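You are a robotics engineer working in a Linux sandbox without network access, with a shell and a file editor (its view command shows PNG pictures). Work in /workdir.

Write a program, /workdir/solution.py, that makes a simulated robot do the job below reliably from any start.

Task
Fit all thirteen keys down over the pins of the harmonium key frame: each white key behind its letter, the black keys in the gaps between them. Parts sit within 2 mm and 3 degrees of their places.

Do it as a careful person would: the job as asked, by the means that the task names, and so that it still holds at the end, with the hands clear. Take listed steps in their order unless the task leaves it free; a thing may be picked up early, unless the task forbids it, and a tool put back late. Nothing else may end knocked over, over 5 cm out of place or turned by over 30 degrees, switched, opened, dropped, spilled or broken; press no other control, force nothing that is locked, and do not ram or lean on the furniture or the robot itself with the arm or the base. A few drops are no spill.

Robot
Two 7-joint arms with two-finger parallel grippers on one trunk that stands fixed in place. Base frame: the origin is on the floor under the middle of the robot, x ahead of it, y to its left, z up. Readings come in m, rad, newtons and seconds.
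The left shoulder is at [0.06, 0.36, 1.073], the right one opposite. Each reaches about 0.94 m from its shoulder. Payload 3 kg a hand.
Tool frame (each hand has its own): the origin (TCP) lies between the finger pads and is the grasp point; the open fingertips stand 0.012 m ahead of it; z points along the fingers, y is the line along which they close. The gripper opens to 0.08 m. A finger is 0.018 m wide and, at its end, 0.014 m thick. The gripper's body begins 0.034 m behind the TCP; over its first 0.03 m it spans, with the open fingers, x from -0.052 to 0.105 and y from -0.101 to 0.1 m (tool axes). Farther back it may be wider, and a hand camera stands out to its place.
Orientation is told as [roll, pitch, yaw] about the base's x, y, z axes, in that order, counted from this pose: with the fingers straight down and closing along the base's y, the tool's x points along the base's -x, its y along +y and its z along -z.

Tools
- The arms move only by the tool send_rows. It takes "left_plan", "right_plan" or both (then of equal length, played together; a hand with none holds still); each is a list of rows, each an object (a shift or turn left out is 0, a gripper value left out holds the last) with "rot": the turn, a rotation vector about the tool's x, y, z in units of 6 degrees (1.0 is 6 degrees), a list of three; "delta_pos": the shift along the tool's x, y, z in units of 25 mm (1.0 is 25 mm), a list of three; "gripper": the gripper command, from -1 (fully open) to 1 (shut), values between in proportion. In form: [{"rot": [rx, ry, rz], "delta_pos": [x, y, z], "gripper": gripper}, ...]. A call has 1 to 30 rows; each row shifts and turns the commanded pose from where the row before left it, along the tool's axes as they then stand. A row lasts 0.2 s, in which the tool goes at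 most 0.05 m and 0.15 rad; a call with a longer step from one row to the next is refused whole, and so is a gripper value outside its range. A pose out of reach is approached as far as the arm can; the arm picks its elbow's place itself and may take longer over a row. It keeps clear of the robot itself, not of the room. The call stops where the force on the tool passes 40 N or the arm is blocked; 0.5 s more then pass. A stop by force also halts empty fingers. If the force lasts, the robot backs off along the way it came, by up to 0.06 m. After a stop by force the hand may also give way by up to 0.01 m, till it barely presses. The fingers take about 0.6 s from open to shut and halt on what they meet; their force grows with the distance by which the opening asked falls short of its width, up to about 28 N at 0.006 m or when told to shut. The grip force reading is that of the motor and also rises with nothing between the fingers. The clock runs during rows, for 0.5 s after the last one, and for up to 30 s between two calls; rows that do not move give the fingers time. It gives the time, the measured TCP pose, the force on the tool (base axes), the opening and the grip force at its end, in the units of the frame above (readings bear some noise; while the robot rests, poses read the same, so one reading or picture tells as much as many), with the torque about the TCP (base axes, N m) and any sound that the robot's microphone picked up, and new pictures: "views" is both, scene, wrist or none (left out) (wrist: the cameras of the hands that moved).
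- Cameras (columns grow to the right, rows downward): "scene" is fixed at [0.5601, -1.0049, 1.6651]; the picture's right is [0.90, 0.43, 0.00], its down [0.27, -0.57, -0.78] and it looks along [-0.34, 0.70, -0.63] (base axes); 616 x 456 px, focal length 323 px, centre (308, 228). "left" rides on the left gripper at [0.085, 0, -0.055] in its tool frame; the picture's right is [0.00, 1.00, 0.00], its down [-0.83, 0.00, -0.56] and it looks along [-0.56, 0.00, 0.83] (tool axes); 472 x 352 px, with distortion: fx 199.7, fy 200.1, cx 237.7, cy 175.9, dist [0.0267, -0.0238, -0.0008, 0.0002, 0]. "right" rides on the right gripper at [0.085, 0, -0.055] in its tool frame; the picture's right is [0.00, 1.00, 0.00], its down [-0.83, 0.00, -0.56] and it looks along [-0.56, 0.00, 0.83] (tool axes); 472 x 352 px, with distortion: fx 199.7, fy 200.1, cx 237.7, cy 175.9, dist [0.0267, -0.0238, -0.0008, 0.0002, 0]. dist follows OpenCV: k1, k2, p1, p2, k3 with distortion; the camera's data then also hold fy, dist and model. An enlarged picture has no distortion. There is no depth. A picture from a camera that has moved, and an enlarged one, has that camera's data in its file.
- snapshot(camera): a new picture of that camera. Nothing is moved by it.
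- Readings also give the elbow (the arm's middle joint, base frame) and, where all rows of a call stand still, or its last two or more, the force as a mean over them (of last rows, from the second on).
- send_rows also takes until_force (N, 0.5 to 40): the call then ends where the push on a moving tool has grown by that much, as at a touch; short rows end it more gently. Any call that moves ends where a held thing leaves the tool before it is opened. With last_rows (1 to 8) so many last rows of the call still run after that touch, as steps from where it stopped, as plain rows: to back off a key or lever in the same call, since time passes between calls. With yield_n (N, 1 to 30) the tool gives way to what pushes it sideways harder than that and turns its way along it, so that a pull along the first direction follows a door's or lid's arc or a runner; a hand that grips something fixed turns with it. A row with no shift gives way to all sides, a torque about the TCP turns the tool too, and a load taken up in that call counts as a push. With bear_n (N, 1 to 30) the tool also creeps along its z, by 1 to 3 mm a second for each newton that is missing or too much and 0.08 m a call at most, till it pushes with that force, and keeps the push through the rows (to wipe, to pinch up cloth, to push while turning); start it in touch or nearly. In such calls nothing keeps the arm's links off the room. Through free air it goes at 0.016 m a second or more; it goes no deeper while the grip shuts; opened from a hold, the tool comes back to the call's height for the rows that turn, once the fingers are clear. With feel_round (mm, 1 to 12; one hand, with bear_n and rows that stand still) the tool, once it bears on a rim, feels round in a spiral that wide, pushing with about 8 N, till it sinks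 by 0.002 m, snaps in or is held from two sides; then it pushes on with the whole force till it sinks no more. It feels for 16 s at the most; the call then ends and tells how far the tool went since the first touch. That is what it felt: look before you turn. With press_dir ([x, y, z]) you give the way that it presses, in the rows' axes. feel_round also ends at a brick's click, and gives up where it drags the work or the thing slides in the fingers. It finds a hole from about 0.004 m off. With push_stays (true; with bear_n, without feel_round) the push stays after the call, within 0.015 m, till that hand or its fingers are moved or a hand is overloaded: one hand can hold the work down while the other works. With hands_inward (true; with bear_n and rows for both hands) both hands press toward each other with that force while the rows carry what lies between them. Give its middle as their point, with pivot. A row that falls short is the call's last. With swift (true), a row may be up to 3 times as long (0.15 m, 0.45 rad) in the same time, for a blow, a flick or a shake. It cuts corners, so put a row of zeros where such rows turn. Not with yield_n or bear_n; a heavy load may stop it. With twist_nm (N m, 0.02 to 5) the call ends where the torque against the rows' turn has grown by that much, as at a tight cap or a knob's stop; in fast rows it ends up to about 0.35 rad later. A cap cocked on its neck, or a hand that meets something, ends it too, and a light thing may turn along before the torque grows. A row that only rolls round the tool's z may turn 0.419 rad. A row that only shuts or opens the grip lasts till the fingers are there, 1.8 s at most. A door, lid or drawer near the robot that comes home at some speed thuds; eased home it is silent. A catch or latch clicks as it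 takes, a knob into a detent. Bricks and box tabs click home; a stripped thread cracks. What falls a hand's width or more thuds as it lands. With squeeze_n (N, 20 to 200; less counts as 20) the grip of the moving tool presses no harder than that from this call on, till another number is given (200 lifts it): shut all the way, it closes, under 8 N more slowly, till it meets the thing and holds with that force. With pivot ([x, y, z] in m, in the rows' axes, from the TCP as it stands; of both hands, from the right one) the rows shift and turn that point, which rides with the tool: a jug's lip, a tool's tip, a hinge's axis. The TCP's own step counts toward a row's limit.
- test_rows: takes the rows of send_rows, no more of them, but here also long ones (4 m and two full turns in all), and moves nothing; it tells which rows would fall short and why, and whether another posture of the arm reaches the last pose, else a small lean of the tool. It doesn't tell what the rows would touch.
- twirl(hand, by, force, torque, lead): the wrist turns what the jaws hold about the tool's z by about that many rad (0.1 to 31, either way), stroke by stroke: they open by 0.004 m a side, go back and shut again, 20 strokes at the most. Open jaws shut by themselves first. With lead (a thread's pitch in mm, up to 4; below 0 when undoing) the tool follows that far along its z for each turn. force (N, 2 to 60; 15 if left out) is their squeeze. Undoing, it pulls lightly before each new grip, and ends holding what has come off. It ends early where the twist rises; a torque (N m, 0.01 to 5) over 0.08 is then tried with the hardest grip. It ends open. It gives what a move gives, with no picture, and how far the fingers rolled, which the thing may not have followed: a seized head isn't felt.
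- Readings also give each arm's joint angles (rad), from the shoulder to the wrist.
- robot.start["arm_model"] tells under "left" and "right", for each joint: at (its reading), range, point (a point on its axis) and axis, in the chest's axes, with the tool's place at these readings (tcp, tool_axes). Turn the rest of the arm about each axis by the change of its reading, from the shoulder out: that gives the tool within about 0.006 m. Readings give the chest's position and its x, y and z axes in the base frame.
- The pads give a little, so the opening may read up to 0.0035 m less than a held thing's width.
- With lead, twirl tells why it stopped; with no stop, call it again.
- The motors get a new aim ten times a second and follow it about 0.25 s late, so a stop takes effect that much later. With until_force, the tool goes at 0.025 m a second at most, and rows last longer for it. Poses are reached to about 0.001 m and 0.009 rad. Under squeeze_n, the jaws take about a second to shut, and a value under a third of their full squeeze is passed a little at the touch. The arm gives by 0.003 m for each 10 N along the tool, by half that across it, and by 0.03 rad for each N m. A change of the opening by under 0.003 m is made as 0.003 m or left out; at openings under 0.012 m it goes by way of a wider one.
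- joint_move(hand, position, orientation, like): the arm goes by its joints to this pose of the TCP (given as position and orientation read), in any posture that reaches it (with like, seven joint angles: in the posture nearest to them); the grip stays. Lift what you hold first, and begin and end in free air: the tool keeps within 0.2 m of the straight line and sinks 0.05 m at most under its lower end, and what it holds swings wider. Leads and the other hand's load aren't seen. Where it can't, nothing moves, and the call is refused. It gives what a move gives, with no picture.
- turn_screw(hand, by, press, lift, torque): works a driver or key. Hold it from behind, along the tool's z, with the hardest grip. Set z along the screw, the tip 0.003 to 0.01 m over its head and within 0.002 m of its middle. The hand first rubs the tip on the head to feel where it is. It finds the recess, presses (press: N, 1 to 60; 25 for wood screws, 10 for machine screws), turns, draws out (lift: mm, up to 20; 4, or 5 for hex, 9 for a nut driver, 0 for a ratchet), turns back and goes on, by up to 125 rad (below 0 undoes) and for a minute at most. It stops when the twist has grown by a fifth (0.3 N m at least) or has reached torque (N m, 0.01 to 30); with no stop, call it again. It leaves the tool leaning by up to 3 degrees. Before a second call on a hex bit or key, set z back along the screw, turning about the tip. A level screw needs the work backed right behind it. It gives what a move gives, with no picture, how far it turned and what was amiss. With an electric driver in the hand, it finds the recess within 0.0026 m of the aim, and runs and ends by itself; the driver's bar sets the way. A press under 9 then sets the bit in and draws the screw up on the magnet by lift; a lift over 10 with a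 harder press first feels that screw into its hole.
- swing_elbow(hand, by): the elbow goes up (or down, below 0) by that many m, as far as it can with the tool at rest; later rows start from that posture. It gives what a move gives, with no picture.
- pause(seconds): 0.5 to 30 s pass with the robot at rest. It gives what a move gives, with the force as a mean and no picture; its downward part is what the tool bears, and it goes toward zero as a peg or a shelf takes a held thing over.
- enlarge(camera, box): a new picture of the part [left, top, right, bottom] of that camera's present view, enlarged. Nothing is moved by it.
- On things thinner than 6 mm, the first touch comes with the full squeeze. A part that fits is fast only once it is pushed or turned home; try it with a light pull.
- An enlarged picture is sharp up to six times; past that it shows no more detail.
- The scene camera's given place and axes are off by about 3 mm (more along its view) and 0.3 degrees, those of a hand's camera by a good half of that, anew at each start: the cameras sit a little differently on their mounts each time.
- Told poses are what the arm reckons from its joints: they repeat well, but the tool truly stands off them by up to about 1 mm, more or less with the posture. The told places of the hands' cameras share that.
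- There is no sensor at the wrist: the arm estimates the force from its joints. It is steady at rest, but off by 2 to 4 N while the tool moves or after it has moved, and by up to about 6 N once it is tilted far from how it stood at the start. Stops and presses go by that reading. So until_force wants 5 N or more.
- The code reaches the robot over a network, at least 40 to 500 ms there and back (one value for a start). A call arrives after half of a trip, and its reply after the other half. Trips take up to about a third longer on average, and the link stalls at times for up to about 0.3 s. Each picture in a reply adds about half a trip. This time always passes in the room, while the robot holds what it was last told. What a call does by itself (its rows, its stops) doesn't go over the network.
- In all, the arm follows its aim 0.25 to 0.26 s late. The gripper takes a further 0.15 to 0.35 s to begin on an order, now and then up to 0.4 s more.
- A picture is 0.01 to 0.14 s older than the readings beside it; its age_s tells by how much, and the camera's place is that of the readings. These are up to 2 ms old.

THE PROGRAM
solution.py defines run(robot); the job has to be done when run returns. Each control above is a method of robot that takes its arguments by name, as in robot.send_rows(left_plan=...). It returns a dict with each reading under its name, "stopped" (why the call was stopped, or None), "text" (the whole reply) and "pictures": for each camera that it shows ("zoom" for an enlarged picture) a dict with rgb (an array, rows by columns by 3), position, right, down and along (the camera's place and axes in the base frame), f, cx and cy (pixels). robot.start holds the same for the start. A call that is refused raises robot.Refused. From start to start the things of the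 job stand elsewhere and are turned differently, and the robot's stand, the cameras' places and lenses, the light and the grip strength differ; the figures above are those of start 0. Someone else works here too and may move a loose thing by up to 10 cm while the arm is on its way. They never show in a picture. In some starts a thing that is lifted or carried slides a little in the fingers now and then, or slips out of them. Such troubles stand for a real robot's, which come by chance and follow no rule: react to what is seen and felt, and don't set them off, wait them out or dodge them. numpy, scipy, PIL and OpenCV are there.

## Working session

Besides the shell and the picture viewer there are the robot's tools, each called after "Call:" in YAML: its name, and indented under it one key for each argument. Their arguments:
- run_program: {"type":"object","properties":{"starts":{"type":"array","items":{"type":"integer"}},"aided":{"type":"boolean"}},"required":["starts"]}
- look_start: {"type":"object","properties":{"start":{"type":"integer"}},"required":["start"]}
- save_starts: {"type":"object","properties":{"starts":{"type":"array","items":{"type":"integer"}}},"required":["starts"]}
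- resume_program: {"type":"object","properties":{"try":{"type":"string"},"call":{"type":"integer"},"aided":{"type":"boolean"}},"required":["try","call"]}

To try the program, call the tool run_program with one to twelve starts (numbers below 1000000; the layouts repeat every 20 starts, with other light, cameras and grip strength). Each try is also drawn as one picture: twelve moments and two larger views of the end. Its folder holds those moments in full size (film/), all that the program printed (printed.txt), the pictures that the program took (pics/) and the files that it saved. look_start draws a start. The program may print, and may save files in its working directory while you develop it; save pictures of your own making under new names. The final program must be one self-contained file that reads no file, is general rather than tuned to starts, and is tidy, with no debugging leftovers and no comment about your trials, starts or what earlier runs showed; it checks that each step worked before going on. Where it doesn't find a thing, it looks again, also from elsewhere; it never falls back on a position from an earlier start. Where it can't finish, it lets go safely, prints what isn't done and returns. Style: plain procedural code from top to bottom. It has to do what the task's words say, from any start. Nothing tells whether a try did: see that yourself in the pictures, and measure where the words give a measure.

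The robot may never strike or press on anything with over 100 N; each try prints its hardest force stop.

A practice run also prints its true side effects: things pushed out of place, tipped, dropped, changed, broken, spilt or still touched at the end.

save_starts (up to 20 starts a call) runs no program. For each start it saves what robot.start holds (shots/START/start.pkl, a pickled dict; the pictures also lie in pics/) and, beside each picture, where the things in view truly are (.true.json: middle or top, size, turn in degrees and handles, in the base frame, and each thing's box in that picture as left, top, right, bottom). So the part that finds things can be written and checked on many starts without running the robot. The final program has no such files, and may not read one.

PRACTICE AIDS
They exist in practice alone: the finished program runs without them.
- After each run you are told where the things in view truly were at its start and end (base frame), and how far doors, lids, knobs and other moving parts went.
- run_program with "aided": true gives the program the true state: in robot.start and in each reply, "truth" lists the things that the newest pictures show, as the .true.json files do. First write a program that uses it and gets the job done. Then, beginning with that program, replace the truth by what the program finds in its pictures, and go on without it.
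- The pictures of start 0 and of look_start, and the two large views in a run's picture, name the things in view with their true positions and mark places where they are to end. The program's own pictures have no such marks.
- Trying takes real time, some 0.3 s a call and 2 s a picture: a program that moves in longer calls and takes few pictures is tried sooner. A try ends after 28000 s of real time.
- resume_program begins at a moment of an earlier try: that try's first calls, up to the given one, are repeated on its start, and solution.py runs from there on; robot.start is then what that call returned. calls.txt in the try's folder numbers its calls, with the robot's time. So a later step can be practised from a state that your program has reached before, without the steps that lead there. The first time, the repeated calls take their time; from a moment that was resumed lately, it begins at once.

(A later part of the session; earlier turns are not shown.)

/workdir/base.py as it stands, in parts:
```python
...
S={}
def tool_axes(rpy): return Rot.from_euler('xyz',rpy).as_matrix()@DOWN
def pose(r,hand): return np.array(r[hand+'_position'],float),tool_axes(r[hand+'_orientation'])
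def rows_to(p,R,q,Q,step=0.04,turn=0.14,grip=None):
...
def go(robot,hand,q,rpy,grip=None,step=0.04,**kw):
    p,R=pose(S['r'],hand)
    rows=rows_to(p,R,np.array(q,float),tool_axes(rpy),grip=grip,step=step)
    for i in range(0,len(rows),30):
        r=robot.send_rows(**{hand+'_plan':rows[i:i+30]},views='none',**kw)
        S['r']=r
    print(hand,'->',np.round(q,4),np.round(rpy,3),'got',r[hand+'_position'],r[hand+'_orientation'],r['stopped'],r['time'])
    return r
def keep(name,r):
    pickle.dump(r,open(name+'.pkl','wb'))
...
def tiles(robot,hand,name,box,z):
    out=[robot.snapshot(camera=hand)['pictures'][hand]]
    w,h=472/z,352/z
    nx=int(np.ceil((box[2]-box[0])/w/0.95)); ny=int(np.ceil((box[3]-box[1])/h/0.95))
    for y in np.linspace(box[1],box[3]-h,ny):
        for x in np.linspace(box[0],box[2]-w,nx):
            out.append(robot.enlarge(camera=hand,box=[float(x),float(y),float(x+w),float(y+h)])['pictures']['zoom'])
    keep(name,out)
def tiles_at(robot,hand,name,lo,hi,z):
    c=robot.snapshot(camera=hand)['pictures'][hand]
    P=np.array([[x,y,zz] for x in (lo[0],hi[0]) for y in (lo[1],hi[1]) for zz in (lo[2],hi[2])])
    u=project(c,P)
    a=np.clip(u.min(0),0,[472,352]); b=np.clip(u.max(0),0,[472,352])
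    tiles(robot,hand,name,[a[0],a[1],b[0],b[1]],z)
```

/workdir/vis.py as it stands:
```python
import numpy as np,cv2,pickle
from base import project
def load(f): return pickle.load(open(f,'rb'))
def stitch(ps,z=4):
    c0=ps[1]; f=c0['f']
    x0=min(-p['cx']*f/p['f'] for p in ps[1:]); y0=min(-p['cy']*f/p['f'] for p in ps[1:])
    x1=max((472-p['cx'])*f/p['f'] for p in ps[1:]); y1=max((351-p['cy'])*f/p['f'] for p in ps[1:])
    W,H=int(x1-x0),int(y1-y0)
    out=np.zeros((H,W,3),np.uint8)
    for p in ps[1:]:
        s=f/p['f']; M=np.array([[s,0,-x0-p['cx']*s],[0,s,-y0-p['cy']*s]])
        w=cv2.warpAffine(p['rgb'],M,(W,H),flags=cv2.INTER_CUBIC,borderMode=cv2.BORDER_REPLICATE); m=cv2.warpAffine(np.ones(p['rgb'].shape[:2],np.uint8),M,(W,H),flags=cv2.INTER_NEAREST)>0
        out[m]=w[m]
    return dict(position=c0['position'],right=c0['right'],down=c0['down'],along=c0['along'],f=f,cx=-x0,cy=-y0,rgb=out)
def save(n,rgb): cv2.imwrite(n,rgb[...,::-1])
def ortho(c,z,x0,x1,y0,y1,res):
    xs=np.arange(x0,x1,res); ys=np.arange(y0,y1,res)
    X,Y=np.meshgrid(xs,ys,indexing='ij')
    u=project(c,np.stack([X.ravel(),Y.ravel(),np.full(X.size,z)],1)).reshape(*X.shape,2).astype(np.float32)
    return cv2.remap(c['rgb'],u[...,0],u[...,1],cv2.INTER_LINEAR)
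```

View /workdir/v/a.png

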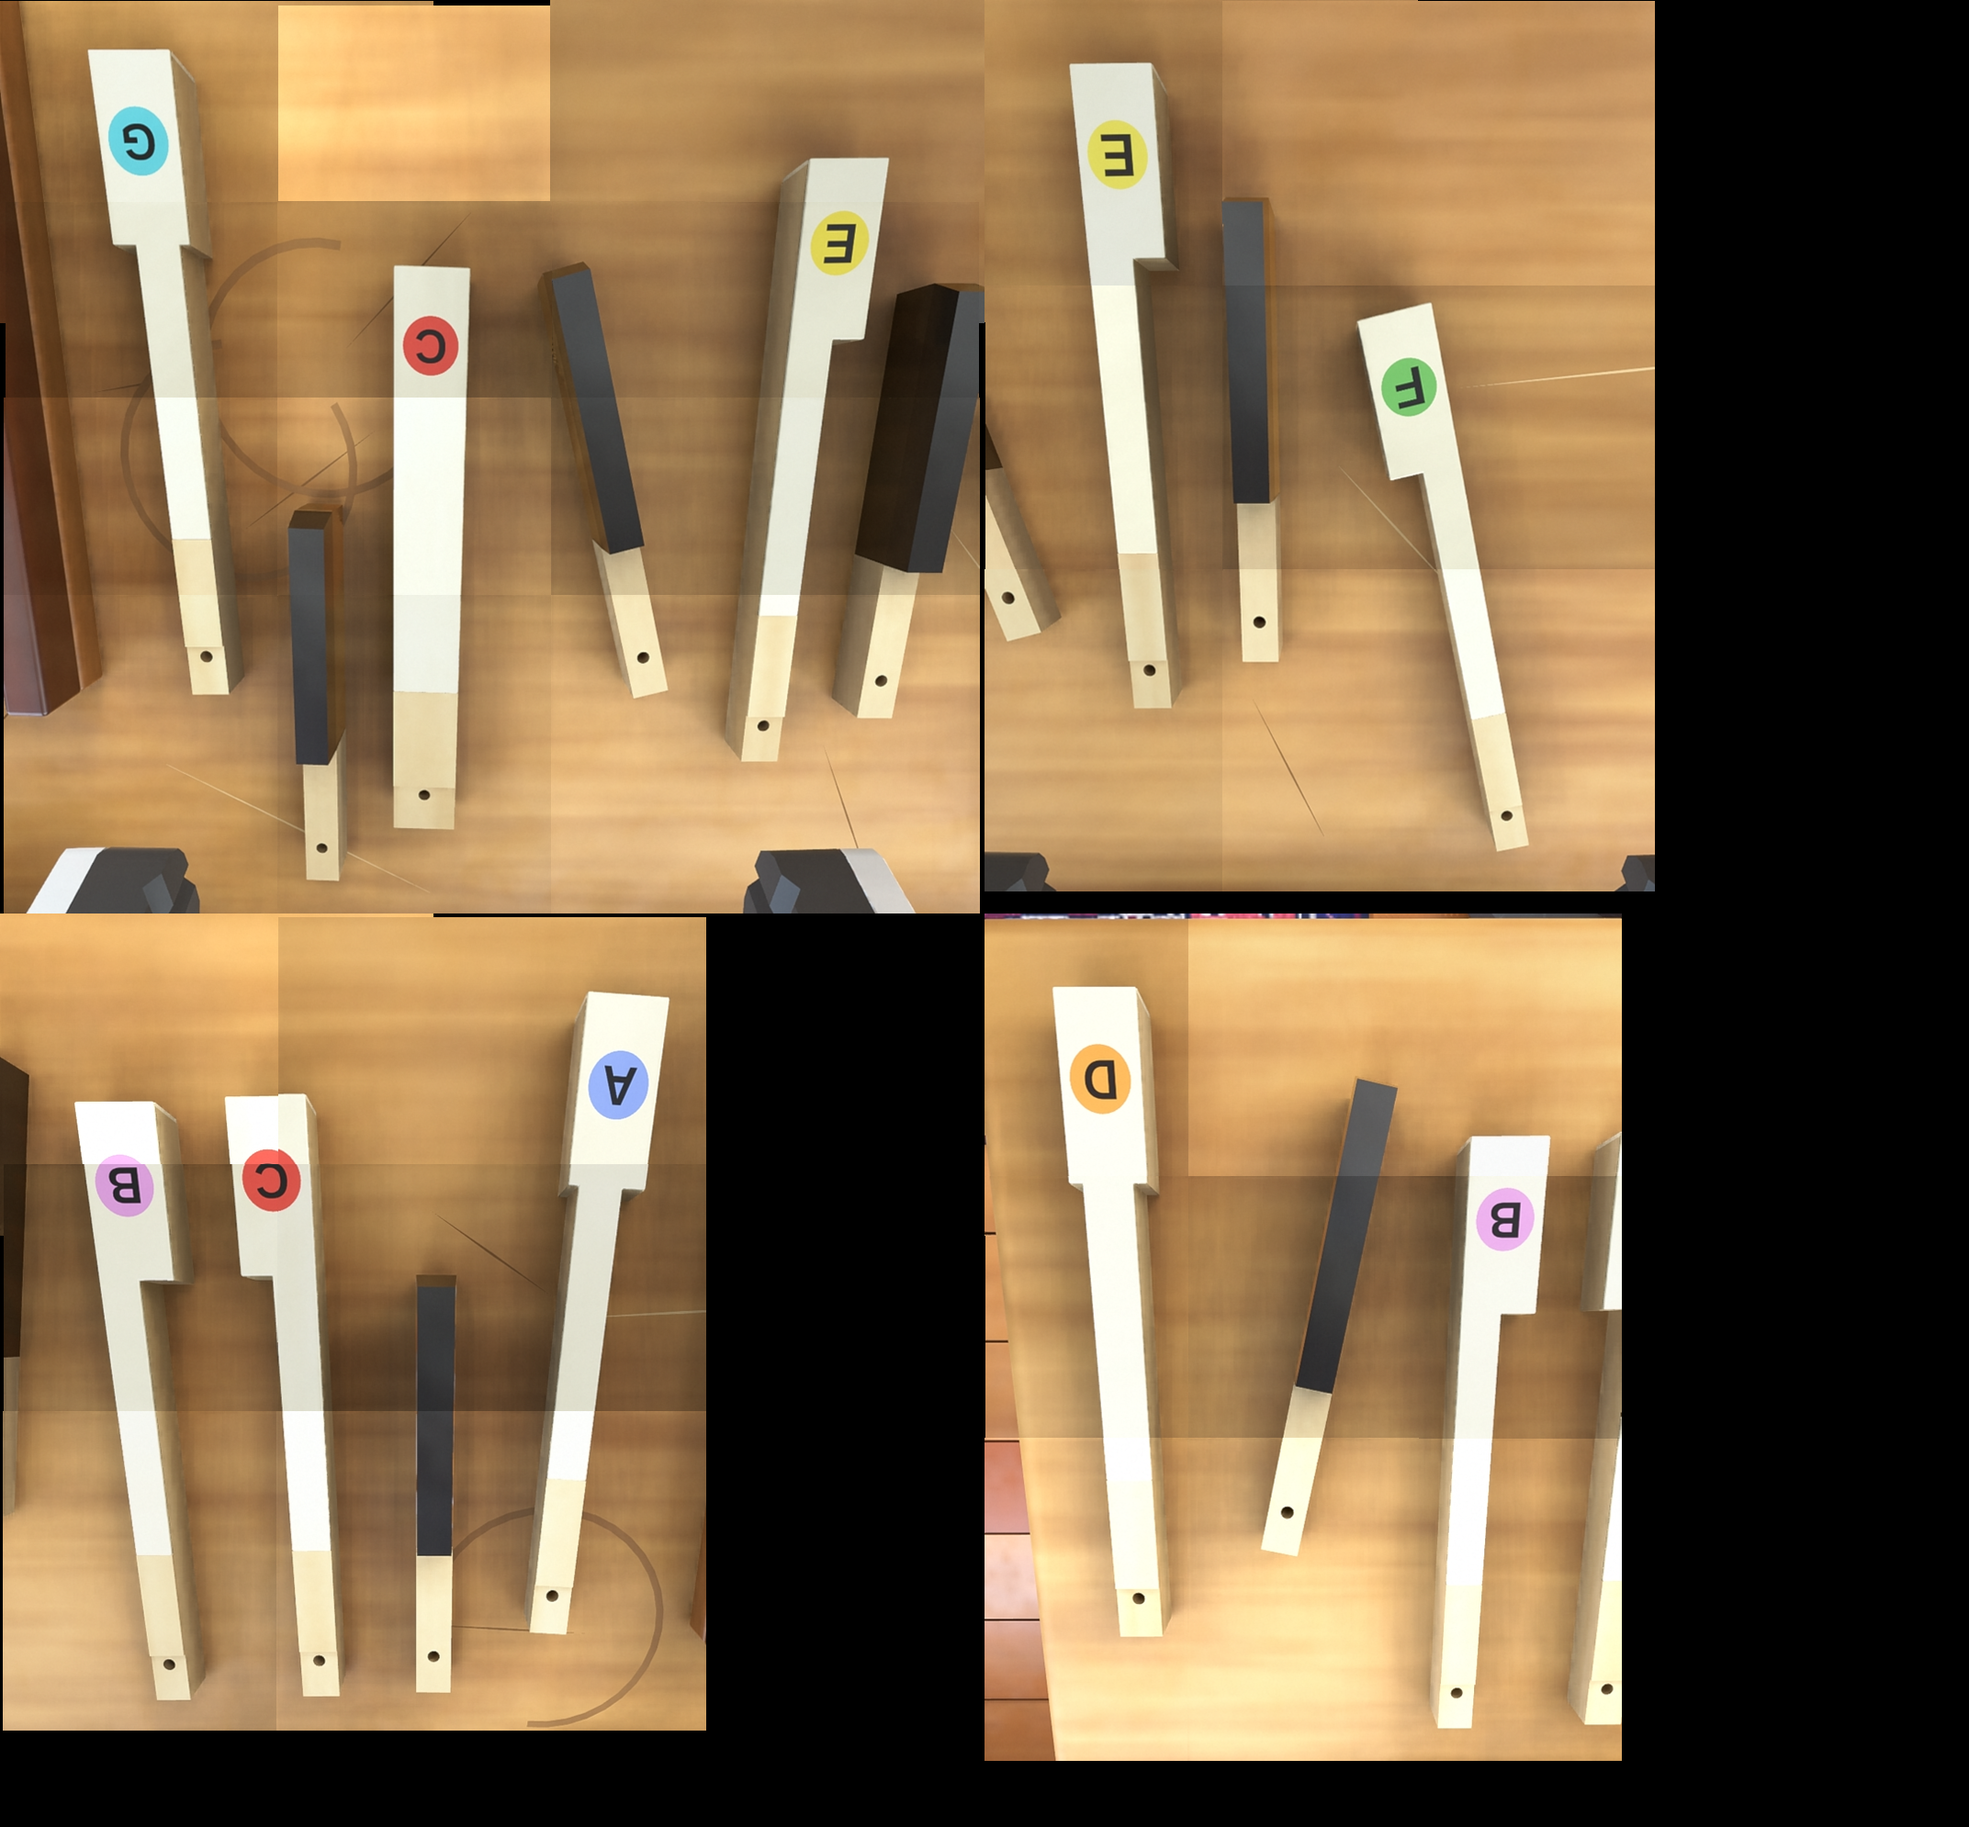

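View /workdir/v/b.png

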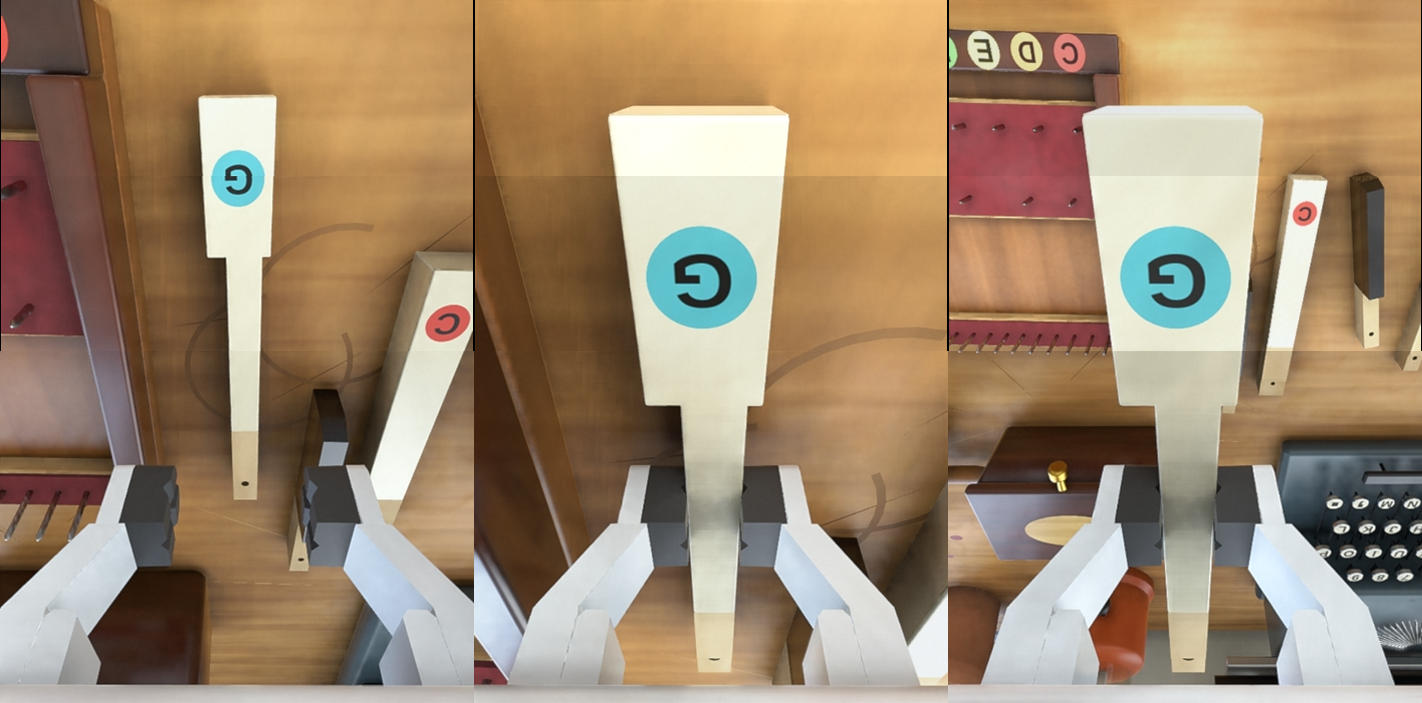

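```bash
cd /workdir; cat >> vis.py <<'E'
def ray(c,u):
    d=c['along']+c['right']*(u[0]-c['cx'])/c['f']+c['down']*(u[1]-c['cy'])/c['f']
    return d/np.linalg.norm(d)
def tri(obs):
    A=np.zeros((3,3));b=np.zeros(3)
    for c,u in obs:
        d=ray(c,u);M=np.eye(3)-np.outer(d,d);A+=M;b+=M@c['position']
    P=np.linalg.solve(A,b)
    return P,[float(np.linalg.norm(np.cross(P-c['position'],ray(c,u)))) for c,u in obs]
def onz(c,u,z):
    d=ray(c,u); return c['position']+d*(z-c['position'][2])/d[2]
E
python3 - <<'E'
from vis import *
np.set_printoptions(precision=1,suppress=True)
C={n:stitch(load(f'runs/004_start0/{n}.pkl')) for n in ['f1','f2','f3']}
for n in C: print(n,[ (p['position'],p['along']) for p in load(f'runs/004_start0/{n}.pkl')][:0])
a=np.radians(-2.0);R=np.array([[np.cos(a),-np.sin(a),0],[np.sin(a),np.cos(a),0],[0,0,1]]);o=np.array([.598,-.044,.8])
def T(name,*us):
    P,e=tri([(C[n],u) for n,u in zip(['f1','f2','f3'],us) if u is not None]); print(name,R.T@(P-o)*1000,np.array(e)*1000)
for i,x in enumerate(zip([(219,92),(315,96),(412,99),(508,102),(603,105),(699,109),(795,111),(890,114)],[(324,157),(451,160),(578,163),(704,166),(829,170),(953,173),(1077,176),(1200,179)],[(221,203),(253,286),(281,355),(305,413),(325,463),(343,507),(359,546),(372,581)][::-1])): T('dot%d'%i,*x)
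for i,x in enumerate(zip([(220,253),(315,256),(410,259),(505,262),(599,266),(694,269),(788,272),(882,274)],[(372,344),(483,347),(596,349),(706,351),(815,353),(924,356),(1034,358),(1143,360)],[(377,229),(396,312),(414,381),(429,440),(441,490),(452,535),(461,573),(469,608)][::-1])): T('wtip%d'%i,*x)
T('wbase',(504,276),(707,307),(447,454))
T('wbase',(864,286),(1124,317),(391,192))
for i,x in enumerate(zip([(352,437),(457,440),(560,443),(714,448),(824,451)],[(552,473),(662,475),(770,476),(931,480),(1046,482)],[(584,564),(582,517),(581,462),(577,361),(574,269)])): T('btip%d'%i,*x)
for i,x in enumerate(zip([(249,826),(313,828),(360,829),(408,830),(455,832),(501,833),(548,835),(594,836),(641,837),(689,838),(737,839),(787,840),(836,841)],[(501,703),(556,703),(597,704),(638,704),(678,705),(718,706),(758,706),(797,707),(837,707),(877,708),(919,709),(963,709),(1005,710)],[(885,645),(899,622),(909,602),(921,581),(934,557),(947,532),(962,504),(978,475),(996,442),(1016,406),(1038,364),(1064,317),(1092,266)])): T('rtip%d'%i,*x)
T('rbase',(547,795),(757,635),(938,434))
T('rbase',(808,802),(989,640),(1047,198))
T('cheek top front out low',(1002,154),(1324,254),(216,104))
T('cheek top back out low',(880,869),None,(1190,138))
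T('cheek top back in low',(840,868),(1011,689),(1160,189))
T('cheek top front in low',(948,153),(1259,252),(233,160))
T('slip top front low',(1001,80),(1357,140),(139,80))
T('slip top front hi',(109,50),(163,108),(362,615))
T('base front low',None,(1283,78),(203,22))
T('felt front hi',(185,213),(315,254),(447,591))
T('felt back hi',(211,477),(404,456),(619,594))
T('rfelt front hi',(236,752),(478,610),(834,598))
E
```

```text
f1 []
f2 []
f3 []
dot0 [-97.  -82.7  31.6] [0.7 0.5 0.8]
dot1 [-96.9 -59.4  31.5] [0.7 0.4 0.7]
dot2 [-97.  -35.8  31.8] [0.8 0.4 0.7]
dot3 [-97.1 -12.3  32.1] [0.9 0.4 0.7]
dot4 [-97.1  10.9  32.5] [0.9 0.4 0.7]
dot5 [-97.2  34.2  32.8] [1.2 0.6 0.9]
dot6 [-97.3  57.6  33.1] [1.2 0.6 0.9]
dot7 [-97.4  80.9  33. ] [1.1 0.6 0.8]
wtip0 [-59.8 -81.8  42.1] [0.9 0.5 0.7]
wtip1 [-59.8 -58.6  42.1] [0.8 0.6 0.7]
wtip2 [-59.8 -35.2  42.2] [0.7 0.3 0.6]
wtip3 [-60.  -11.9  42.1] [0.8 0.4 0.8]
wtip4 [-59.9  11.2  42.1] [0.9 0.4 0.9]
wtip5 [-60.   34.6  42.3] [1.  0.6 1. ]
wtip6 [-60.2  57.9  42.4] [1.1 0.4 1.2]
wtip7 [-60.3  81.2  42.4] [0.9 0.3 1. ]
wbase [-60.1 -12.5  27.7] [1.3 0.2 1.3]
wbase [-60.3  81.9  28.4] [1.1 0.5 1. ]
btip0 [-17.9 -50.9  42.2] [0.8 0.2 0.8]
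btip1 [-18.1 -23.6  42.4] [0.9 0.2 0.8]
btip2 [-18.1   3.3  42.2] [0.8 0.3 0.7]
btip3 [-18.2  43.6  42.5] [0.9 0.3 0.9]
btip4 [-18.4  72.5  42.6] [0.9 0.2 0.8]
rtip0 [ 89.2 -81.8  54.1] [0.8 0.3 0.8]
rtip1 [ 89.1 -63.6  54.4] [0.8 0.3 0.6]
rtip2 [ 88.8 -50.   54.6] [0.8 0.2 0.7]
rtip3 [ 88.7 -36.4  54.7] [0.8 0.4 0.6]
rtip4 [ 88.9 -23.   54.6] [0.9 0.3 0.6]
rtip5 [88.8 -9.7 54.7] [0.8 0.2 0.7]
rtip6 [89.   3.7 54.5] [0.9 0.2 0.7]
rtip7 [88.9 16.8 54.6] [0.8 0.2 0.7]
rtip8 [89.  30.3 54.4] [0.8 0.2 0.6]
rtip9 [89.  43.9 54.6] [0.8 0.4 0.5]
rtip10 [88.9 57.9 54.6] [0.6 0.2 0.6]
rtip11 [88.8 72.5 54.6] [0.5 0.1 0.4]
rtip12 [88.6 86.6 54.8] [0.5 0.2 0.4]
rbase [88.7  3.5 28.7] [0.6 0.3 0.5]
rbase [88.2 86.5 29.5] [0.4 0.1 0.4]
cheek top front out low [-87.  107.1  39.9] [0.4 0.3 0.7]
cheek top back out low [105.2 107.8  40.3] [0.6 0.6]
cheek top back in low [105.3  95.9  39.8] [0.8 0.6 0.6]
cheek top front in low [-87.2  94.6  39.6] [0.8 0.6 1.3]
slip top front low [-105.5  107.6   31.1] [0.6 0.4 0.5]
slip top front hi [-105.5 -108.3   31.4] [1.3 0.2 1.3]
base front low [-104.5  107.6    2. ] [0.1 0.1]
felt front hi [-71.8 -95.2  27.7] [0.9 0.2 0.8]
felt back hi [ -5.9 -94.8  27.8] [0.9 0.5 0.6]
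rfelt front hi [ 77.4 -94.   27.7] [0.6 0.9 0.7]
```

```bash
cd /workdir; cat base.py > solution.py; cat >> solution.py <<'E'
def run(robot):
    S['r']=robot.start
    np.set_printoptions(precision=2,suppress=True,linewidth=200)
    hand='left'
    p,R=pose(S['r'],hand)
    st={'p':p,'R':R}
    def rep(tag,r):
        q,Q=pose(r,hand)
        print(tag.ljust(14),'t',r['time'],'err mm',(q-st['p'])*1000,'mrad',Rot.from_matrix(Q@st['R'].T).as_rotvec()*1000,'F',r['left_ft_force'],r['stopped'])
    def mv(tag,q,rpy,step=0.04,still=0,**kw):
        rows=rows_to(st['p'],st['R'],np.array(q),tool_axes(rpy),step=step)+[{}]*still
        r=robot.send_rows(left_plan=rows,views='none',**kw); st['p']=np.array(q); st['R']=tool_axes(rpy); rep(tag,r); return r
    def wait(tag): rep(tag,robot.pause(seconds=0.5))
    mv('far',[0.6,0.0,1.0],[0,0,0]); wait(' w'); wait(' w')
    mv('zero',[0.6,0.0,1.0],[0,0,0]); mv('zero',[0.6,0.0,1.0],[0,0,0])
    for i in range(1,5): mv('x+.3',[0.6+i*0.0003,0.0,1.0],[0,0,0])
    for i in range(3,-1,-1): mv('x-.3',[0.6+i*0.0003,0.0,1.0],[0,0,0])
    for i in range(1,5): mv('y+.3',[0.6,i*0.0003,1.0],[0,0,0])
    for i in range(3,-1,-1): mv('y-.3',[0.6,i*0.0003,1.0],[0,0,0])
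    for i in range(1,5): mv('yaw+2',[0.6,0,1.0],[0,0,0.002*i])
    for i in range(3,-1,-1): mv('yaw-2',[0.6,0,1.0],[0,0,0.002*i])
    for k in range(2):
        for i in range(1,5): mv('z-10',[0.6,0,1.0-0.01*i],[0,0,0],step=0.005)
        wait(' w')
        mv('up',[0.6,0,1.0],[0,0,0]); wait(' w')
    for i in range(1,4): mv('z-10 uf',[0.6,0,1.0-0.01*i],[0,0,0],step=0.003,until_force=6)
    for k in range(3):
        mv('far',[0.65,0.3,0.95],[0,0,0.3]); wait(' w')
        mv('far',[0.6,0.0,1.0],[0,0,0]); wait(' w')
    for k in range(2):
        mv('far s',[0.65,0.3,0.95],[0,0,0.3],still=3); wait(' w')
        mv('far s',[0.6,0.0,1.0],[0,0,0],still=3); wait(' w')
    for i in range(6):
        c=robot.snapshot(camera='left')['pictures']['left']; print(c['position']*1000,c['right']*1000,c['along']*1000)
E
```

```text
(no output)
```

Call:
run_program:
  starts: [0]

```text
start 0: the program ran to its end; ended at 81 s after 72 calls; force stops 0; side effects: none; picture: runs/005_start0/film.png
truly, at the start (base frame, m): harmonium key frame middle [0.598, -0.044, 0.826], turned -92.0 degrees; white low c key middle [0.626, -0.298, 0.81], turned -90.0 degrees; black key middle [0.713, 0.146, 0.816], turned -92.0 degrees; white d key middle [0.591, -0.456, 0.81], turned -90.0 degrees; black key middle [0.649, -0.251, 0.816], turned -91.0 degrees; white e key middle [0.637, 0.308, 0.81], turned -89.0 degrees; white f key middle [0.697, 0.408, 0.81], turned -77.0 degrees; black key middle [0.645, 0.343, 0.816], turned -90.0 degrees; white g key middle [0.612, 0.106, 0.81], turned -90.0 degrees; black key middle [0.587, -0.394, 0.816], turned -102.0 degrees; white a key middle [0.602, -0.204, 0.81], turned -94.0 degrees; black key middle [0.639, 0.245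, 0.816], turned -75.0 degrees; white b key middle [0.627, -0.341, 0.81], turned -90.0 degrees; white high c key middle [0.666, 0.185, 0.81], turned -92.0 degrees; lighter trigger middle [0.775, -0.352, 0.83], slid to -0.0 (shut 0.0, open 0.003); long gas lighter middle [0.775, -0.384, 0.812], turned -90.0 degrees
truly, at the end (base frame, m): harmonium key frame middle [0.598, -0.044, 0.826], turned -92.0 degrees; white low c key middle [0.626, -0.298, 0.81], turned -90.0 degrees; black key middle [0.713, 0.146, 0.816], turned -92.0 degrees; white d key middle [0.591, -0.456, 0.81], turned -90.0 degrees; black key middle [0.649, -0.251, 0.816], turned -91.0 degrees; white e key middle [0.637, 0.308, 0.81], turned -89.0 degrees; white f key middle [0.697, 0.408, 0.81], turned -77.0 degrees; black key middle [0.645, 0.343, 0.816], turned -90.0 degrees; white g key middle [0.612, 0.106, 0.81], turned -90.0 degrees; black key middle [0.587, -0.394, 0.816], turned -102.0 degrees; white a key middle [0.602, -0.204, 0.81], turned -94.0 degrees; black key middle [0.639, 0.245, 0.816], turned -75.0 degrees; white b key middle [0.627, -0.341, 0.81], turned -90.0 degrees; white high c key middle [0.666, 0.185, 0.81], turned -92.0 degrees; music box lid middle [0.867, -0.005, 0.882], turned to -0.0 degrees (shut 0.0, open 100.0); walnut music box middle [0.87, -0.005, 0.837], turned -90.0 degrees
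truly, parts that move: lighter trigger slides from 0 (shut) to 3 (open) mm: -0 at the start, -0 to -0 on the way, -0 at the end; music box lid turns from 0 (shut) to 100 (open) degrees: -0 at the start, -0 to -0 on the way, -0 at the end; typewriter space bar slides from 0 (shut) to 10 (open) mm: -0 at the start, -0 to -0 on the way, -0 at the end; typewriter M key slides from 0 (shut) to 12 (open) mm: -0 at the start, -0 to -0 on the way, -0 at the end
 0.3] None
z-10 uf        t 42.2 err mm [-0.3 -0.   0.8] mrad [ 0.  0. -2.] F [1.9, -1.8, 1.4] None
z-10 uf        t 43.6 err mm [ 0.  -0.2  1. ] mrad [ 0.  0. -2.] F [2.2, -0.3, 1.1] None
z-10 uf        t 45.0 err mm [-0.5  0.4  0.3] mrad [ 0.  0. -2.] F [0.4, -0.4, 2.2] None
far            t 47.2 err mm [ 0.  -0.2  0.8] mrad [ 0.73  4.41 -0.  ] F [0.6, -2.3, 1.0] None
 w             t 48.3 err mm [0.1 0.  0.9] mrad [ 2.27  2.8  -0.  ] F [0.9, -1.6, 0.7] None
far            t 50.7 err mm [0.3 0.1 1.3] mrad [ 0.  0. -4.] F [1.2, -1.3, 2.7] None
 w             t 51.8 err mm [0.2 0.4 1.2] mrad [ 0.  0. -2.] F [0.8, -1.5, 1.5] None
far            t 54.0 err mm [0.  0.7 0.2] mrad [-6.26  3.29  2.01] F [1.1, -0.8, 0.8] None
 w             t 55.1 err mm [0.1 0.4 0.7] mrad [-3.75  1.98  2.  ] F [1.0, -0.6, 1.0] None
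far            t 57.3 err mm [0.4 0.  1. ] mrad [ 7.    2.   -0.01] F [1.9, 0.2, 1.0] None
 w             t 58.4 err mm [0.2 0.2 1.2] mrad [ 4.  2. -0.] F [1.2, 0.2, 0.8] None
far            t 60.6 err mm [0.5 0.2 1. ] mrad [-5.31  3.58  4.01] F [1.8, -2.5, 0.4] None
 w             t 61.7 err mm [ 0.5 -0.1  1.1] mrad [-2.8   2.27  2.  ] F [1.4, -2.6, 1.0] None
far            t 63.9 err mm [ 0.2 -0.   1.1] mrad [5.   2.   1.99] F [2.0, -2.0, 2.2] None
 w             t 65.0 err mm [-0.4  0.4  1.1] mrad [2. 2. 2.] F [2.3, -2.4, 2.5] None
far s          t 67.8 err mm [0.7 0.  0.4] mrad [-3.09  3.23 -3.  ] F [1.5, -2.7, 2.4] None
 w             t 68.9 err mm [0.7 0.  0.4] mrad [-3.09  3.23 -3.  ] F [1.6, -2.7, 2.2] None
far s          t 71.7 err mm [-0.2  0.6  0.7] mrad [ 2. -2.  3.] F [0.5, -1.0, 0.4] None
 w             t 72.8 err mm [-0.2  0.6  0.7] mrad [ 2. -2.  3.] F [0.3, -1.1, 0.3] None
far s          t 75.6 err mm [0.  0.4 0.5] mrad [-0.74 -4.41 -3.  ] F [0.7, -1.0, 0.9] None
 w             t 76.7 err mm [0.1 0.4 0.5] mrad [-0.74 -4.41 -3.  ] F [0.8, -1.0, 0.7] None
far s          t 79.5 err mm [ 0.2 -0.   1. ] mrad [ 5. -0. -2.] F [0.6, -2.0, 0.1] None
 w             t 80.6 err mm [ 0.2 -0.   1.1] mrad [ 3. -0. -2.] F [0.8, -1.7, 0.1] None
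[ 514.7   -0.4 1056.2] [   3.4 1000.     3.9] [ 564.4    1.3 -825.6]
[ 514.7   -0.4 1056.2] [   3.4 1000.     3.9] [ 564.4    1.3 -825.6]
[ 514.7   -0.4 1056.2] [   3.4 1000.     3.9] [ 564.4    1.3 -825.6]
[ 514.7   -0.4 1056.2] [   3.4 1000.     3.9] [ 564.4    1.3 -825.6]
[ 514.7   -0.4 1056.2] [   3.4 1000.     4. ] [ 564.3    1.3 -825.6]
[ 514.7   -0.4 1056.2] [   3.4 1000.     4. ] [ 564.4    1.3 -825.6]
```

```bash
cd /workdir; cat runs/005_start0/printed.txt
```

```text
far            t 1.8 err mm [-0.2  0.4 -0.5] mrad [ 2.  3. -2.] F [2.3, -0.7, 1.9] None
 w             t 2.9 err mm [-0.3  0.4 -0.4] mrad [0. 0. 0.] F [2.1, -0.4, 1.6] None
 w             t 4.0 err mm [-0.3  0.4 -0.5] mrad [0. 0. 0.] F [2.2, -0.2, 1.7] None
zero           t 4.8 err mm [-0.3  0.4 -0.5] mrad [ 0.  0. -2.] F [2.2, -0.2, 1.7] None
zero           t 5.6 err mm [-0.3  0.4 -0.5] mrad [0. 0. 0.] F [2.2, -0.3, 1.8] None
x+.3           t 6.4 err mm [-0.6  0.4 -0.5] mrad [ 0.  0. -2.] F [2.2, -0.2, 1.8] None
x+.3           t 7.2 err mm [-0.1  0.7 -0.4] mrad [0. 0. 0.] F [2.2, -0.8, 1.9] None
x+.3           t 8.0 err mm [-0.5  0.6 -0.3] mrad [ 0.  0. -2.] F [2.1, -0.7, 2.0] None
x+.3           t 8.8 err mm [-0.4  0.3 -0.2] mrad [ 0.  0. -2.] F [1.9, -1.1, 0.9] None
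x-.3           t 9.6 err mm [ 0.   0.4 -0.2] mrad [ 0.  0. -2.] F [2.1, -1.0, 0.9] None
x-.3           t 10.4 err mm [ 0.3  0.4 -0.2] mrad [0. 0. 0.] F [1.9, -1.1, 1.1] None
x-.3           t 11.2 err mm [ 0.6  0.4 -0.2] mrad [0. 0. 0.] F [1.9, -0.9, 1.0] None
x-.3           t 12.0 err mm [-0.1 -0.  -0.1] mrad [ 0.  0. -2.] F [1.6, -1.1, 0.7] None
y+.3           t 12.8 err mm [ 0.  -0.2 -0.2] mrad [ 0.  0. -2.] F [1.5, -1.2, 0.8] None
y+.3           t 13.6 err mm [-0.8  0.4 -0.2] mrad [0. 0. 0.] F [1.4, -1.4, 1.3] None
y+.3           t 14.4 err mm [-0.8  0.  -0.3] mrad [ 0.  0. -2.] F [1.4, -1.4, 1.3] None
y+.3           t 15.2 err mm [ 0.4  0.4 -0.2] mrad [0. 0. 0.] F [0.2, -1.2, 1.2] None
y-.3           t 16.0 err mm [ 0.4  0.6 -0.2] mrad [ 0.  0. -2.] F [0.3, -1.2, 1.3] None
y-.3           t 16.8 err mm [ 0.4  0.9 -0.1] mrad [ 0.  0. -2.] F [0.3, -1.2, 1.2] None
y-.3           t 17.6 err mm [-0.6  0.6 -0.1] mrad [ 0.  0. -2.] F [0.8, -1.0, 1.2] None
y-.3           t 18.4 err mm [-0.4  0.5 -0.1] mrad [ 0.  0. -2.] F [1.0, -0.8, 0.6] None
yaw+2          t 19.2 err mm [-0.3  0.6  0. ] mrad [ 0.  0. -2.] F [0.9, -0.8, 0.4] None
yaw+2          t 20.0 err mm [-0.3  0.6  0. ] mrad [ 0.  0. -4.] F [0.9, -1.0, 0.6] None
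yaw+2          t 20.8 err mm [-0.3  0.6  0. ] mrad [0. 0. 3.] F [1.3, -1.0, 0.7] None
yaw+2          t 21.6 err mm [-0.3  0.6  0. ] mrad [ 0.  0. -1.] F [1.0, -1.0, 0.7] None
yaw-2          t 22.4 err mm [-0.3  0.6  0. ] mrad [0. 0. 1.] F [1.0, -1.0, 0.6] None
yaw-2          t 23.2 err mm [-0.3  0.6  0. ] mrad [0. 0. 3.] F [1.0, -1.0, 0.5] None
yaw-2          t 24.0 err mm [-0.3  0.6  0. ] mrad [ 0.  0. -4.] F [1.3, -1.6, 0.4] None
yaw-2          t 24.8 err mm [-0.3  0.6  0. ] mrad [ 0.  0. -2.] F [1.3, -1.4, 0.5] None
z-10           t 26.0 err mm [ 0.   0.3 -0.1] mrad [ 0.  0. -2.] F [2.7, -0.6, 1.6] None
z-10           t 27.2 err mm [0.2 0.2 0.2] mrad [ 0.  0. -2.] F [1.2, -1.3, 0.8] None
z-10           t 28.4 err mm [-0.3  0.3 -0.2] mrad [ 0.  0. -2.] F [1.9, -2.2, 2.1] None
z-10           t 29.6 err mm [0.1 0.3 0.3] mrad [ 0.  0. -2.] F [1.7, -1.1, 0.2] None
 w             t 30.7 err mm [0.1 0.3 0.5] mrad [ 0.  0. -2.] F [1.4, -1.2, 0.1] None
up             t 31.7 err mm [-0.3  0.1  0.6] mrad [ 0.  0. -2.] F [1.5, -1.9, 1.4] None
 w             t 32.8 err mm [-0.1  0.1  0.4] mrad [ 0.  0. -2.] F [1.4, -1.7, 1.4] None
z-10           t 34.0 err mm [ 0.  -0.  -0.1] mrad [ 0.  0. -2.] F [1.8, -0.9, 2.3] None
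z-10           t 35.2 err mm [ 0.2 -0.1  0.3] mrad [ 0.  0. -2.] F [-0.2, -0.9, 0.7] None
z-10           t 36.4 err mm [-0.2  0.4  0. ] mrad [ 0.  2. -2.] F [-0.7, -0.2, 1.8] None
z-10           t 37.6 err mm [0.1 0.1 0.4] mrad [ 0.  0. -2.] F [0.8, -0.5, 2.5] None
 w             t 38.7 err mm [0.  0.1 0.6] mrad [ 0.  0. -2.] F [0.8, -0.5, 2.6] None
up             t 39.7 err mm [-0.6  0.3  1.1] mrad [ 0.  0. -2.] F [1.1, -2.6, 0.4] None
 w             t 40.8 err mm [-0.4  0.2  0.6] mrad [ 0.  0. -2.] F [1.1, -2.7, 0.3] None
z-10 uf        t 42.2 err mm [-0.3 -0.   0.8] mrad [ 0.  0. -2.] F [1.9, -1.8, 1.4] None
z-10 uf        t 43.6 err mm [ 0.  -0.2  1. ] mrad [ 0.  0. -2.] F [2.2, -0.3, 1.1] None
z-10 uf        t 45.0 err mm [-0.5  0.4  0.3] mrad [ 0.  0. -2.] F [0.4, -0.4, 2.2] None
far            t 47.2 err mm [ 0.  -0.2  0.8] mrad [ 0.73  4.41 -0.  ] F [0.6, -2.3, 1.0] None
 w             t 48.3 err mm [0.1 0.  0.9] mrad [ 2.27  2.8  -0.  ] F [0.9, -1.6, 0.7] None
far            t 50.7 err mm [0.3 0.1 1.3] mrad [ 0.  0. -4.] F [1.2, -1.3, 2.7] None
 w             t 51.8 err mm [0.2 0.4 1.2] mrad [ 0.  0. -2.] F [0.8, -1.5, 1.5] None
far            t 54.0 err mm [0.  0.7 0.2] mrad [-6.26  3.29  2.01] F [1.1, -0.8, 0.8] None
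 w             t 55.1 err mm [0.1 0.4 0.7] mrad [-3.75  1.98  2.  ] F [1.0, -0.6, 1.0] None
far            t 57.3 err mm [0.4 0.  1. ] mrad [ 7.    2.   -0.01] F [1.9, 0.2, 1.0] None
 w             t 58.4 err mm [0.2 0.2 1.2] mrad [ 4.  2. -0.] F [1.2, 0.2, 0.8] None
far            t 60.6 err mm [0.5 0.2 1. ] mrad [-5.31  3.58  4.01] F [1.8, -2.5, 0.4] None
 w             t 61.7 err mm [ 0.5 -0.1  1.1] mrad [-2.8   2.27  2.  ] F [1.4, -2.6, 1.0] None
far            t 63.9 err mm [ 0.2 -0.   1.1] mrad [5.   2.   1.99] F [2.0, -2.0, 2.2] None
 w             t 65.0 err mm [-0.4  0.4  1.1] mrad [2. 2. 2.] F [2.3, -2.4, 2.5] None
far s          t 67.8 err mm [0.7 0.  0.4] mrad [-3.09  3.23 -3.  ] F [1.5, -2.7, 2.4] None
 w             t 68.9 err mm [0.7 0.  0.4] mrad [-3.09  3.23 -3.  ] F [1.6, -2.7, 2.2] None
far s          t 71.7 err mm [-0.2  0.6  0.7] mrad [ 2. -2.  3.] F [0.5, -1.0, 0.4] None
 w             t 72.8 err mm [-0.2  0.6  0.7] mrad [ 2. -2.  3.] F [0.3, -1.1, 0.3] None
far s          t 75.6 err mm [0.  0.4 0.5] mrad [-0.74 -4.41 -3.  ] F [0.7, -1.0, 0.9] None
 w             t 76.7 err mm [0.1 0.4 0.5] mrad [-0.74 -4.41 -3.  ] F [0.8, -1.0, 0.7] None
far s          t 79.5 err mm [ 0.2 -0.   1. ] mrad [ 5. -0. -2.] F [0.6, -2.0, 0.1] None
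 w             t 80.6 err mm [ 0.2 -0.   1.1] mrad [ 3. -0. -2.] F [0.8, -1.7, 0.1] None
[ 514.7   -0.4 1056.2] [   3.4 1000.     3.9] [ 564.4    1.3 -825.6]
[ 514.7   -0.4 1056.2] [   3.4 1000.     3.9] [ 564.4    1.3 -825.6]
[ 514.7   -0.4 1056.2] [   3.4 1000.     3.9] [ 564.4    1.3 -825.6]
[ 514.7   -0.4 1056.2] [   3.4 1000.     3.9] [ 564.4    1.3 -825.6]
[ 514.7   -0.4 1056.2] [   3.4 1000.     4. ] [ 564.3    1.3 -825.6]
[ 514.7   -0.4 1056.2] [   3.4 1000.     4. ] [ 564.4    1.3 -825.6]
```

```bash
cd /workdir; cat base.py > solution.py; cat >> solution.py <<'E'
def run(robot):
    S['r']=robot.start
    def g(*a,**k):
        go(robot,*a,**k); S['r']=robot.pause(seconds=0.5)
    for nm,x,y,z,yaw in [('b',0.635,0.343,0.836,0.0),('w',0.655,0.185,0.824,-0.035)]:
        g('right',[0.45,-0.45,1.1],[0,0,0])
        g('left',[x,y,0.9],[0,0,yaw],grip=0.15 if nm=='w' else 0.4)
        tiles(robot,'left',nm+'0',[160,0,315,352],3)
        g('left',[x,y,z],[0,0,yaw],step=0.02)
        r=robot.send_rows(left_plan=[{'gripper':1}],squeeze_n=28); print(r['left_width']); S['r']=r
        g('left',[x,y,1.05],[0,0,yaw])
        tiles(robot,'left',nm+'1',[160,0,315,352],3)
        g('left',[0.50,0.0,1.15],[-1.571,0,0])
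        print(S['r']['left_position'],S['r']['left_orientation']); keep(nm+'_u_r',S['r'])
        g('right',[0.52,-0.13,1.15],[1.57,0,0])
        tiles_at(robot,'right',nm+'_u',[0.39,-0.03,1.13],[0.63,0.02,1.17],4)
        g('right',[0.52,-0.30,1.12],[1.57,0,0])
        g('left',[0.50,0.0,1.15],[0,0,0]); keep(nm+'_s_r',S['r'])
        g('right',[0.52,-0.14,1.12],[1.57,0,0])
        tiles_at(robot,'right',nm+'_s',[0.39,-0.01,1.10],[0.63,0.01,1.16],4)
        g('right',[0.45,-0.45,1.1],[0,0,0])
        g('left',[x,y,1.05],[0,0,yaw])
        g('left',[x,y,z+0.001],[0,0,yaw],step=0.02)
        r=robot.send_rows(left_plan=[{'gripper':0.2}]);S['r']=r
        g('left',[x,y,1.0],[0,0,yaw])
E
```

```text
(no output)
```

Call:
run_program:
  starts: [0]
  aided: true

```text
start 0: the program ran to its end; ended at 99 s after 112 calls; force stops 0; side effects: none; picture: runs/006_start0/film.png
truly, at the start (base frame, m): harmonium key frame middle [0.598, -0.044, 0.826], turned -92.0 degrees; white low c key middle [0.626, -0.298, 0.81], turned -90.0 degrees; black key middle [0.713, 0.146, 0.816], turned -92.0 degrees; white d key middle [0.591, -0.456, 0.81], turned -90.0 degrees; black key middle [0.649, -0.251, 0.816], turned -91.0 degrees; white e key middle [0.637, 0.308, 0.81], turned -89.0 degrees; white f key middle [0.697, 0.408, 0.81], turned -77.0 degrees; black key middle [0.645, 0.343, 0.816], turned -90.0 degrees; white g key middle [0.612, 0.106, 0.81], turned -90.0 degrees; black key middle [0.587, -0.394, 0.816], turned -102.0 degrees; white a key middle [0.602, -0.204, 0.81], turned -94.0 degrees; black key middle [0.639, 0.245, 0.816], turned -75.0 degrees; white b key middle [0.627, -0.341, 0.81], turned -90.0 degrees; white high c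 key middle [0.666, 0.185, 0.81], turned -92.0 degrees; lighter trigger middle [0.775, -0.352, 0.83], slid to -0.0 (shut 0.0, open 0.003); long gas lighter middle [0.775, -0.384, 0.812], turned -90.0 degrees
truly, at the end (base frame, m): harmonium key frame middle [0.598, -0.044, 0.826], turned -92.0 degrees; white low c key middle [0.626, -0.298, 0.81], turned -90.0 degrees; black key middle [0.713, 0.145, 0.816], turned -89.0 degrees; white d key middle [0.591, -0.456, 0.81], turned -90.0 degrees; black key middle [0.649, -0.251, 0.816], turned -91.0 degrees; white e key middle [0.637, 0.308, 0.81], turned -89.0 degrees; white f key middle [0.697, 0.408, 0.81], turned -77.0 degrees; black key middle [0.645, 0.343, 0.816], turned -90.0 degrees; white g key middle [0.612, 0.106, 0.81], turned -90.0 degrees; black key middle [0.587, -0.394, 0.816], turned -102.0 degrees; white a key middle [0.602, -0.204, 0.81], turned -94.0 degrees; black key middle [0.639, 0.245, 0.816], turned -75.0 degrees; white b key middle [0.627, -0.341, 0.81], turned -90.0 degrees; white high c key middle [0.666, 0.184, 0.81], turned -92.0 degrees; typewriter stop key middle [0.882, 0.258, 0.848], slid to -0.0 (shut 0.0, open 0.012); typewriter comma key middle [0.882, 0.285, 0.848], slid to -0.0 (shut 0.0, open 0.012)
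truly, parts that move: lighter trigger slides from 0 (shut) to 3 (open) mm: -0 at the start, -0 to -0 on the way, -0 at the end; typewriter space bar slides from 0 (shut) to 10 (open) mm: -0 at the start, -0 to -0 on the way, -0 at the end; typewriter N key slides from 0 (shut) to 12 (open) mm: -0 at the start, -0 to -0 on the way, -0 at the end; typewriter comma key slides from 0 (shut) to 12 (open) mm: -0 at the start, -0 to -0 on the way, -0 at the end; typewriter stop key slides from 0 (shut) to 12 (open) mm: -0 at the start, -0 to -0 on the way, -0 at the end
.343 1.05 ] [0. 0. 0.] got [0.6348, 0.3443, 1.0489] [-0.002, 0.002, 0.0] None 13.3
left -> [0.5  0.   1.15] [-1.571  0.     0.   ] got [0.4985, 0.0008, 1.1505] [-1.574, 0.0, -0.005] None 18.8
[0.4988, 0.001, 1.1503] [-1.573, 0.0, -0.007]
right -> [ 0.52 -0.13  1.15] [1.57 0.   0.  ] got [0.5197, -0.1305, 1.1516] [1.571, 0.002, 0.0] None 22.9
right -> [ 0.52 -0.3   1.12] [1.57 0.   0.  ] got [0.5201, -0.3009, 1.1202] [1.569, 0.002, 0.0] None 26.2
left -> [0.5  0.   1.15] [0 0 0] got [0.5003, -0.0009, 1.1501] [0.0, 0.002, 0.003] None 30.3
right -> [ 0.52 -0.14  1.12] [1.57 0.   0.  ] got [0.52, -0.1399, 1.1202] [1.571, 0.002, 0.002] None 33.0
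right -> [ 0.45 -0.45  1.1 ] [0 0 0] got [0.4502, -0.4506, 1.1007] [0.0, -0.011, 0.003] None 37.8
left -> [0.635 0.343 1.05 ] [0. 0. 0.] got [0.6339, 0.3443, 1.0515] [-0.002, 0.002, 0.002] None 41.5
left -> [0.635 0.343 0.837] [0. 0. 0.] got [0.6359, 0.3432, 0.8365] [0.001, -0.006, 0.002] None 45.4
left -> [0.635 0.343 1.   ] [0. 0. 0.] got [0.6355, 0.3429, 0.9994] [0.007, 0.003, 0.002] None 49.5
right -> [ 0.45 -0.45  1.1 ] [0 0 0] got [0.4505, -0.45, 1.1001] [-0.005, 0.0, -0.005] None 51.4
left -> [0.655 0.185 0.9  ] [ 0.     0.    -0.035] got [0.6546, 0.1846, 0.9005] [0.0, -0.003, -0.037] None 54.1
left -> [0.655 0.185 0.824] [ 0.     0.    -0.035] got [0.6546, 0.185, 0.8242] [-0.002, 0.0, -0.037] None 57.9
0.0221
left -> [0.655 0.185 1.05 ] [ 0.     0.    -0.035] got [0.6546, 0.1857, 1.05] [-0.002, 0.002, -0.035] None 62.4
left -> [0.5  0.   1.15] [-1.571  0.     0.   ] got [0.5007, -0.0007, 1.1498] [-1.571, -0.004, 0.003] None 67.7
[0.5009, -0.0005, 1.1497] [-1.569, -0.004, 0.002]
right -> [ 0.52 -0.13  1.15] [1.57 0.   0.  ] got [0.5202, -0.1307, 1.1524] [1.574, -0.002, 0.002] None 71.8
right -> [ 0.52 -0.3   1.12] [1.57 0.   0.  ] got [0.5195, -0.3002, 1.1193] [1.569, 0.005, 0.0] None 75.2
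left -> [0.5  0.   1.15] [0 0 0] got [0.5015, 0.0011, 1.1504] [0.002, 0.007, 0.002] None 79.3
right -> [ 0.52 -0.14  1.12] [1.57 0.   0.  ] got [0.52, -0.1399, 1.1202] [1.571, 0.005, 0.002] None 81.8
right -> [ 0.45 -0.45  1.1 ] [0 0 0] got [0.4498, -0.4504, 1.0997] [0.002, -0.003, -0.002] None 86.6
left -> [0.655 0.185 1.05 ] [ 0.     0.    -0.035] got [0.655, 0.1847, 1.0505] [0.0, -0.004, -0.035] None 89.7
left -> [0.655 0.185 0.825] [ 0.     0.    -0.035] got [0.655, 0.1842, 0.8248] [0.0, -0.004, -0.035] None 93.8
left -> [0.655 0.185 1.   ] [ 0.     0.    -0.035] got [0.6552, 0.1853, 0.9999] [0.0, -0.002, -0.035] None 97.7
```

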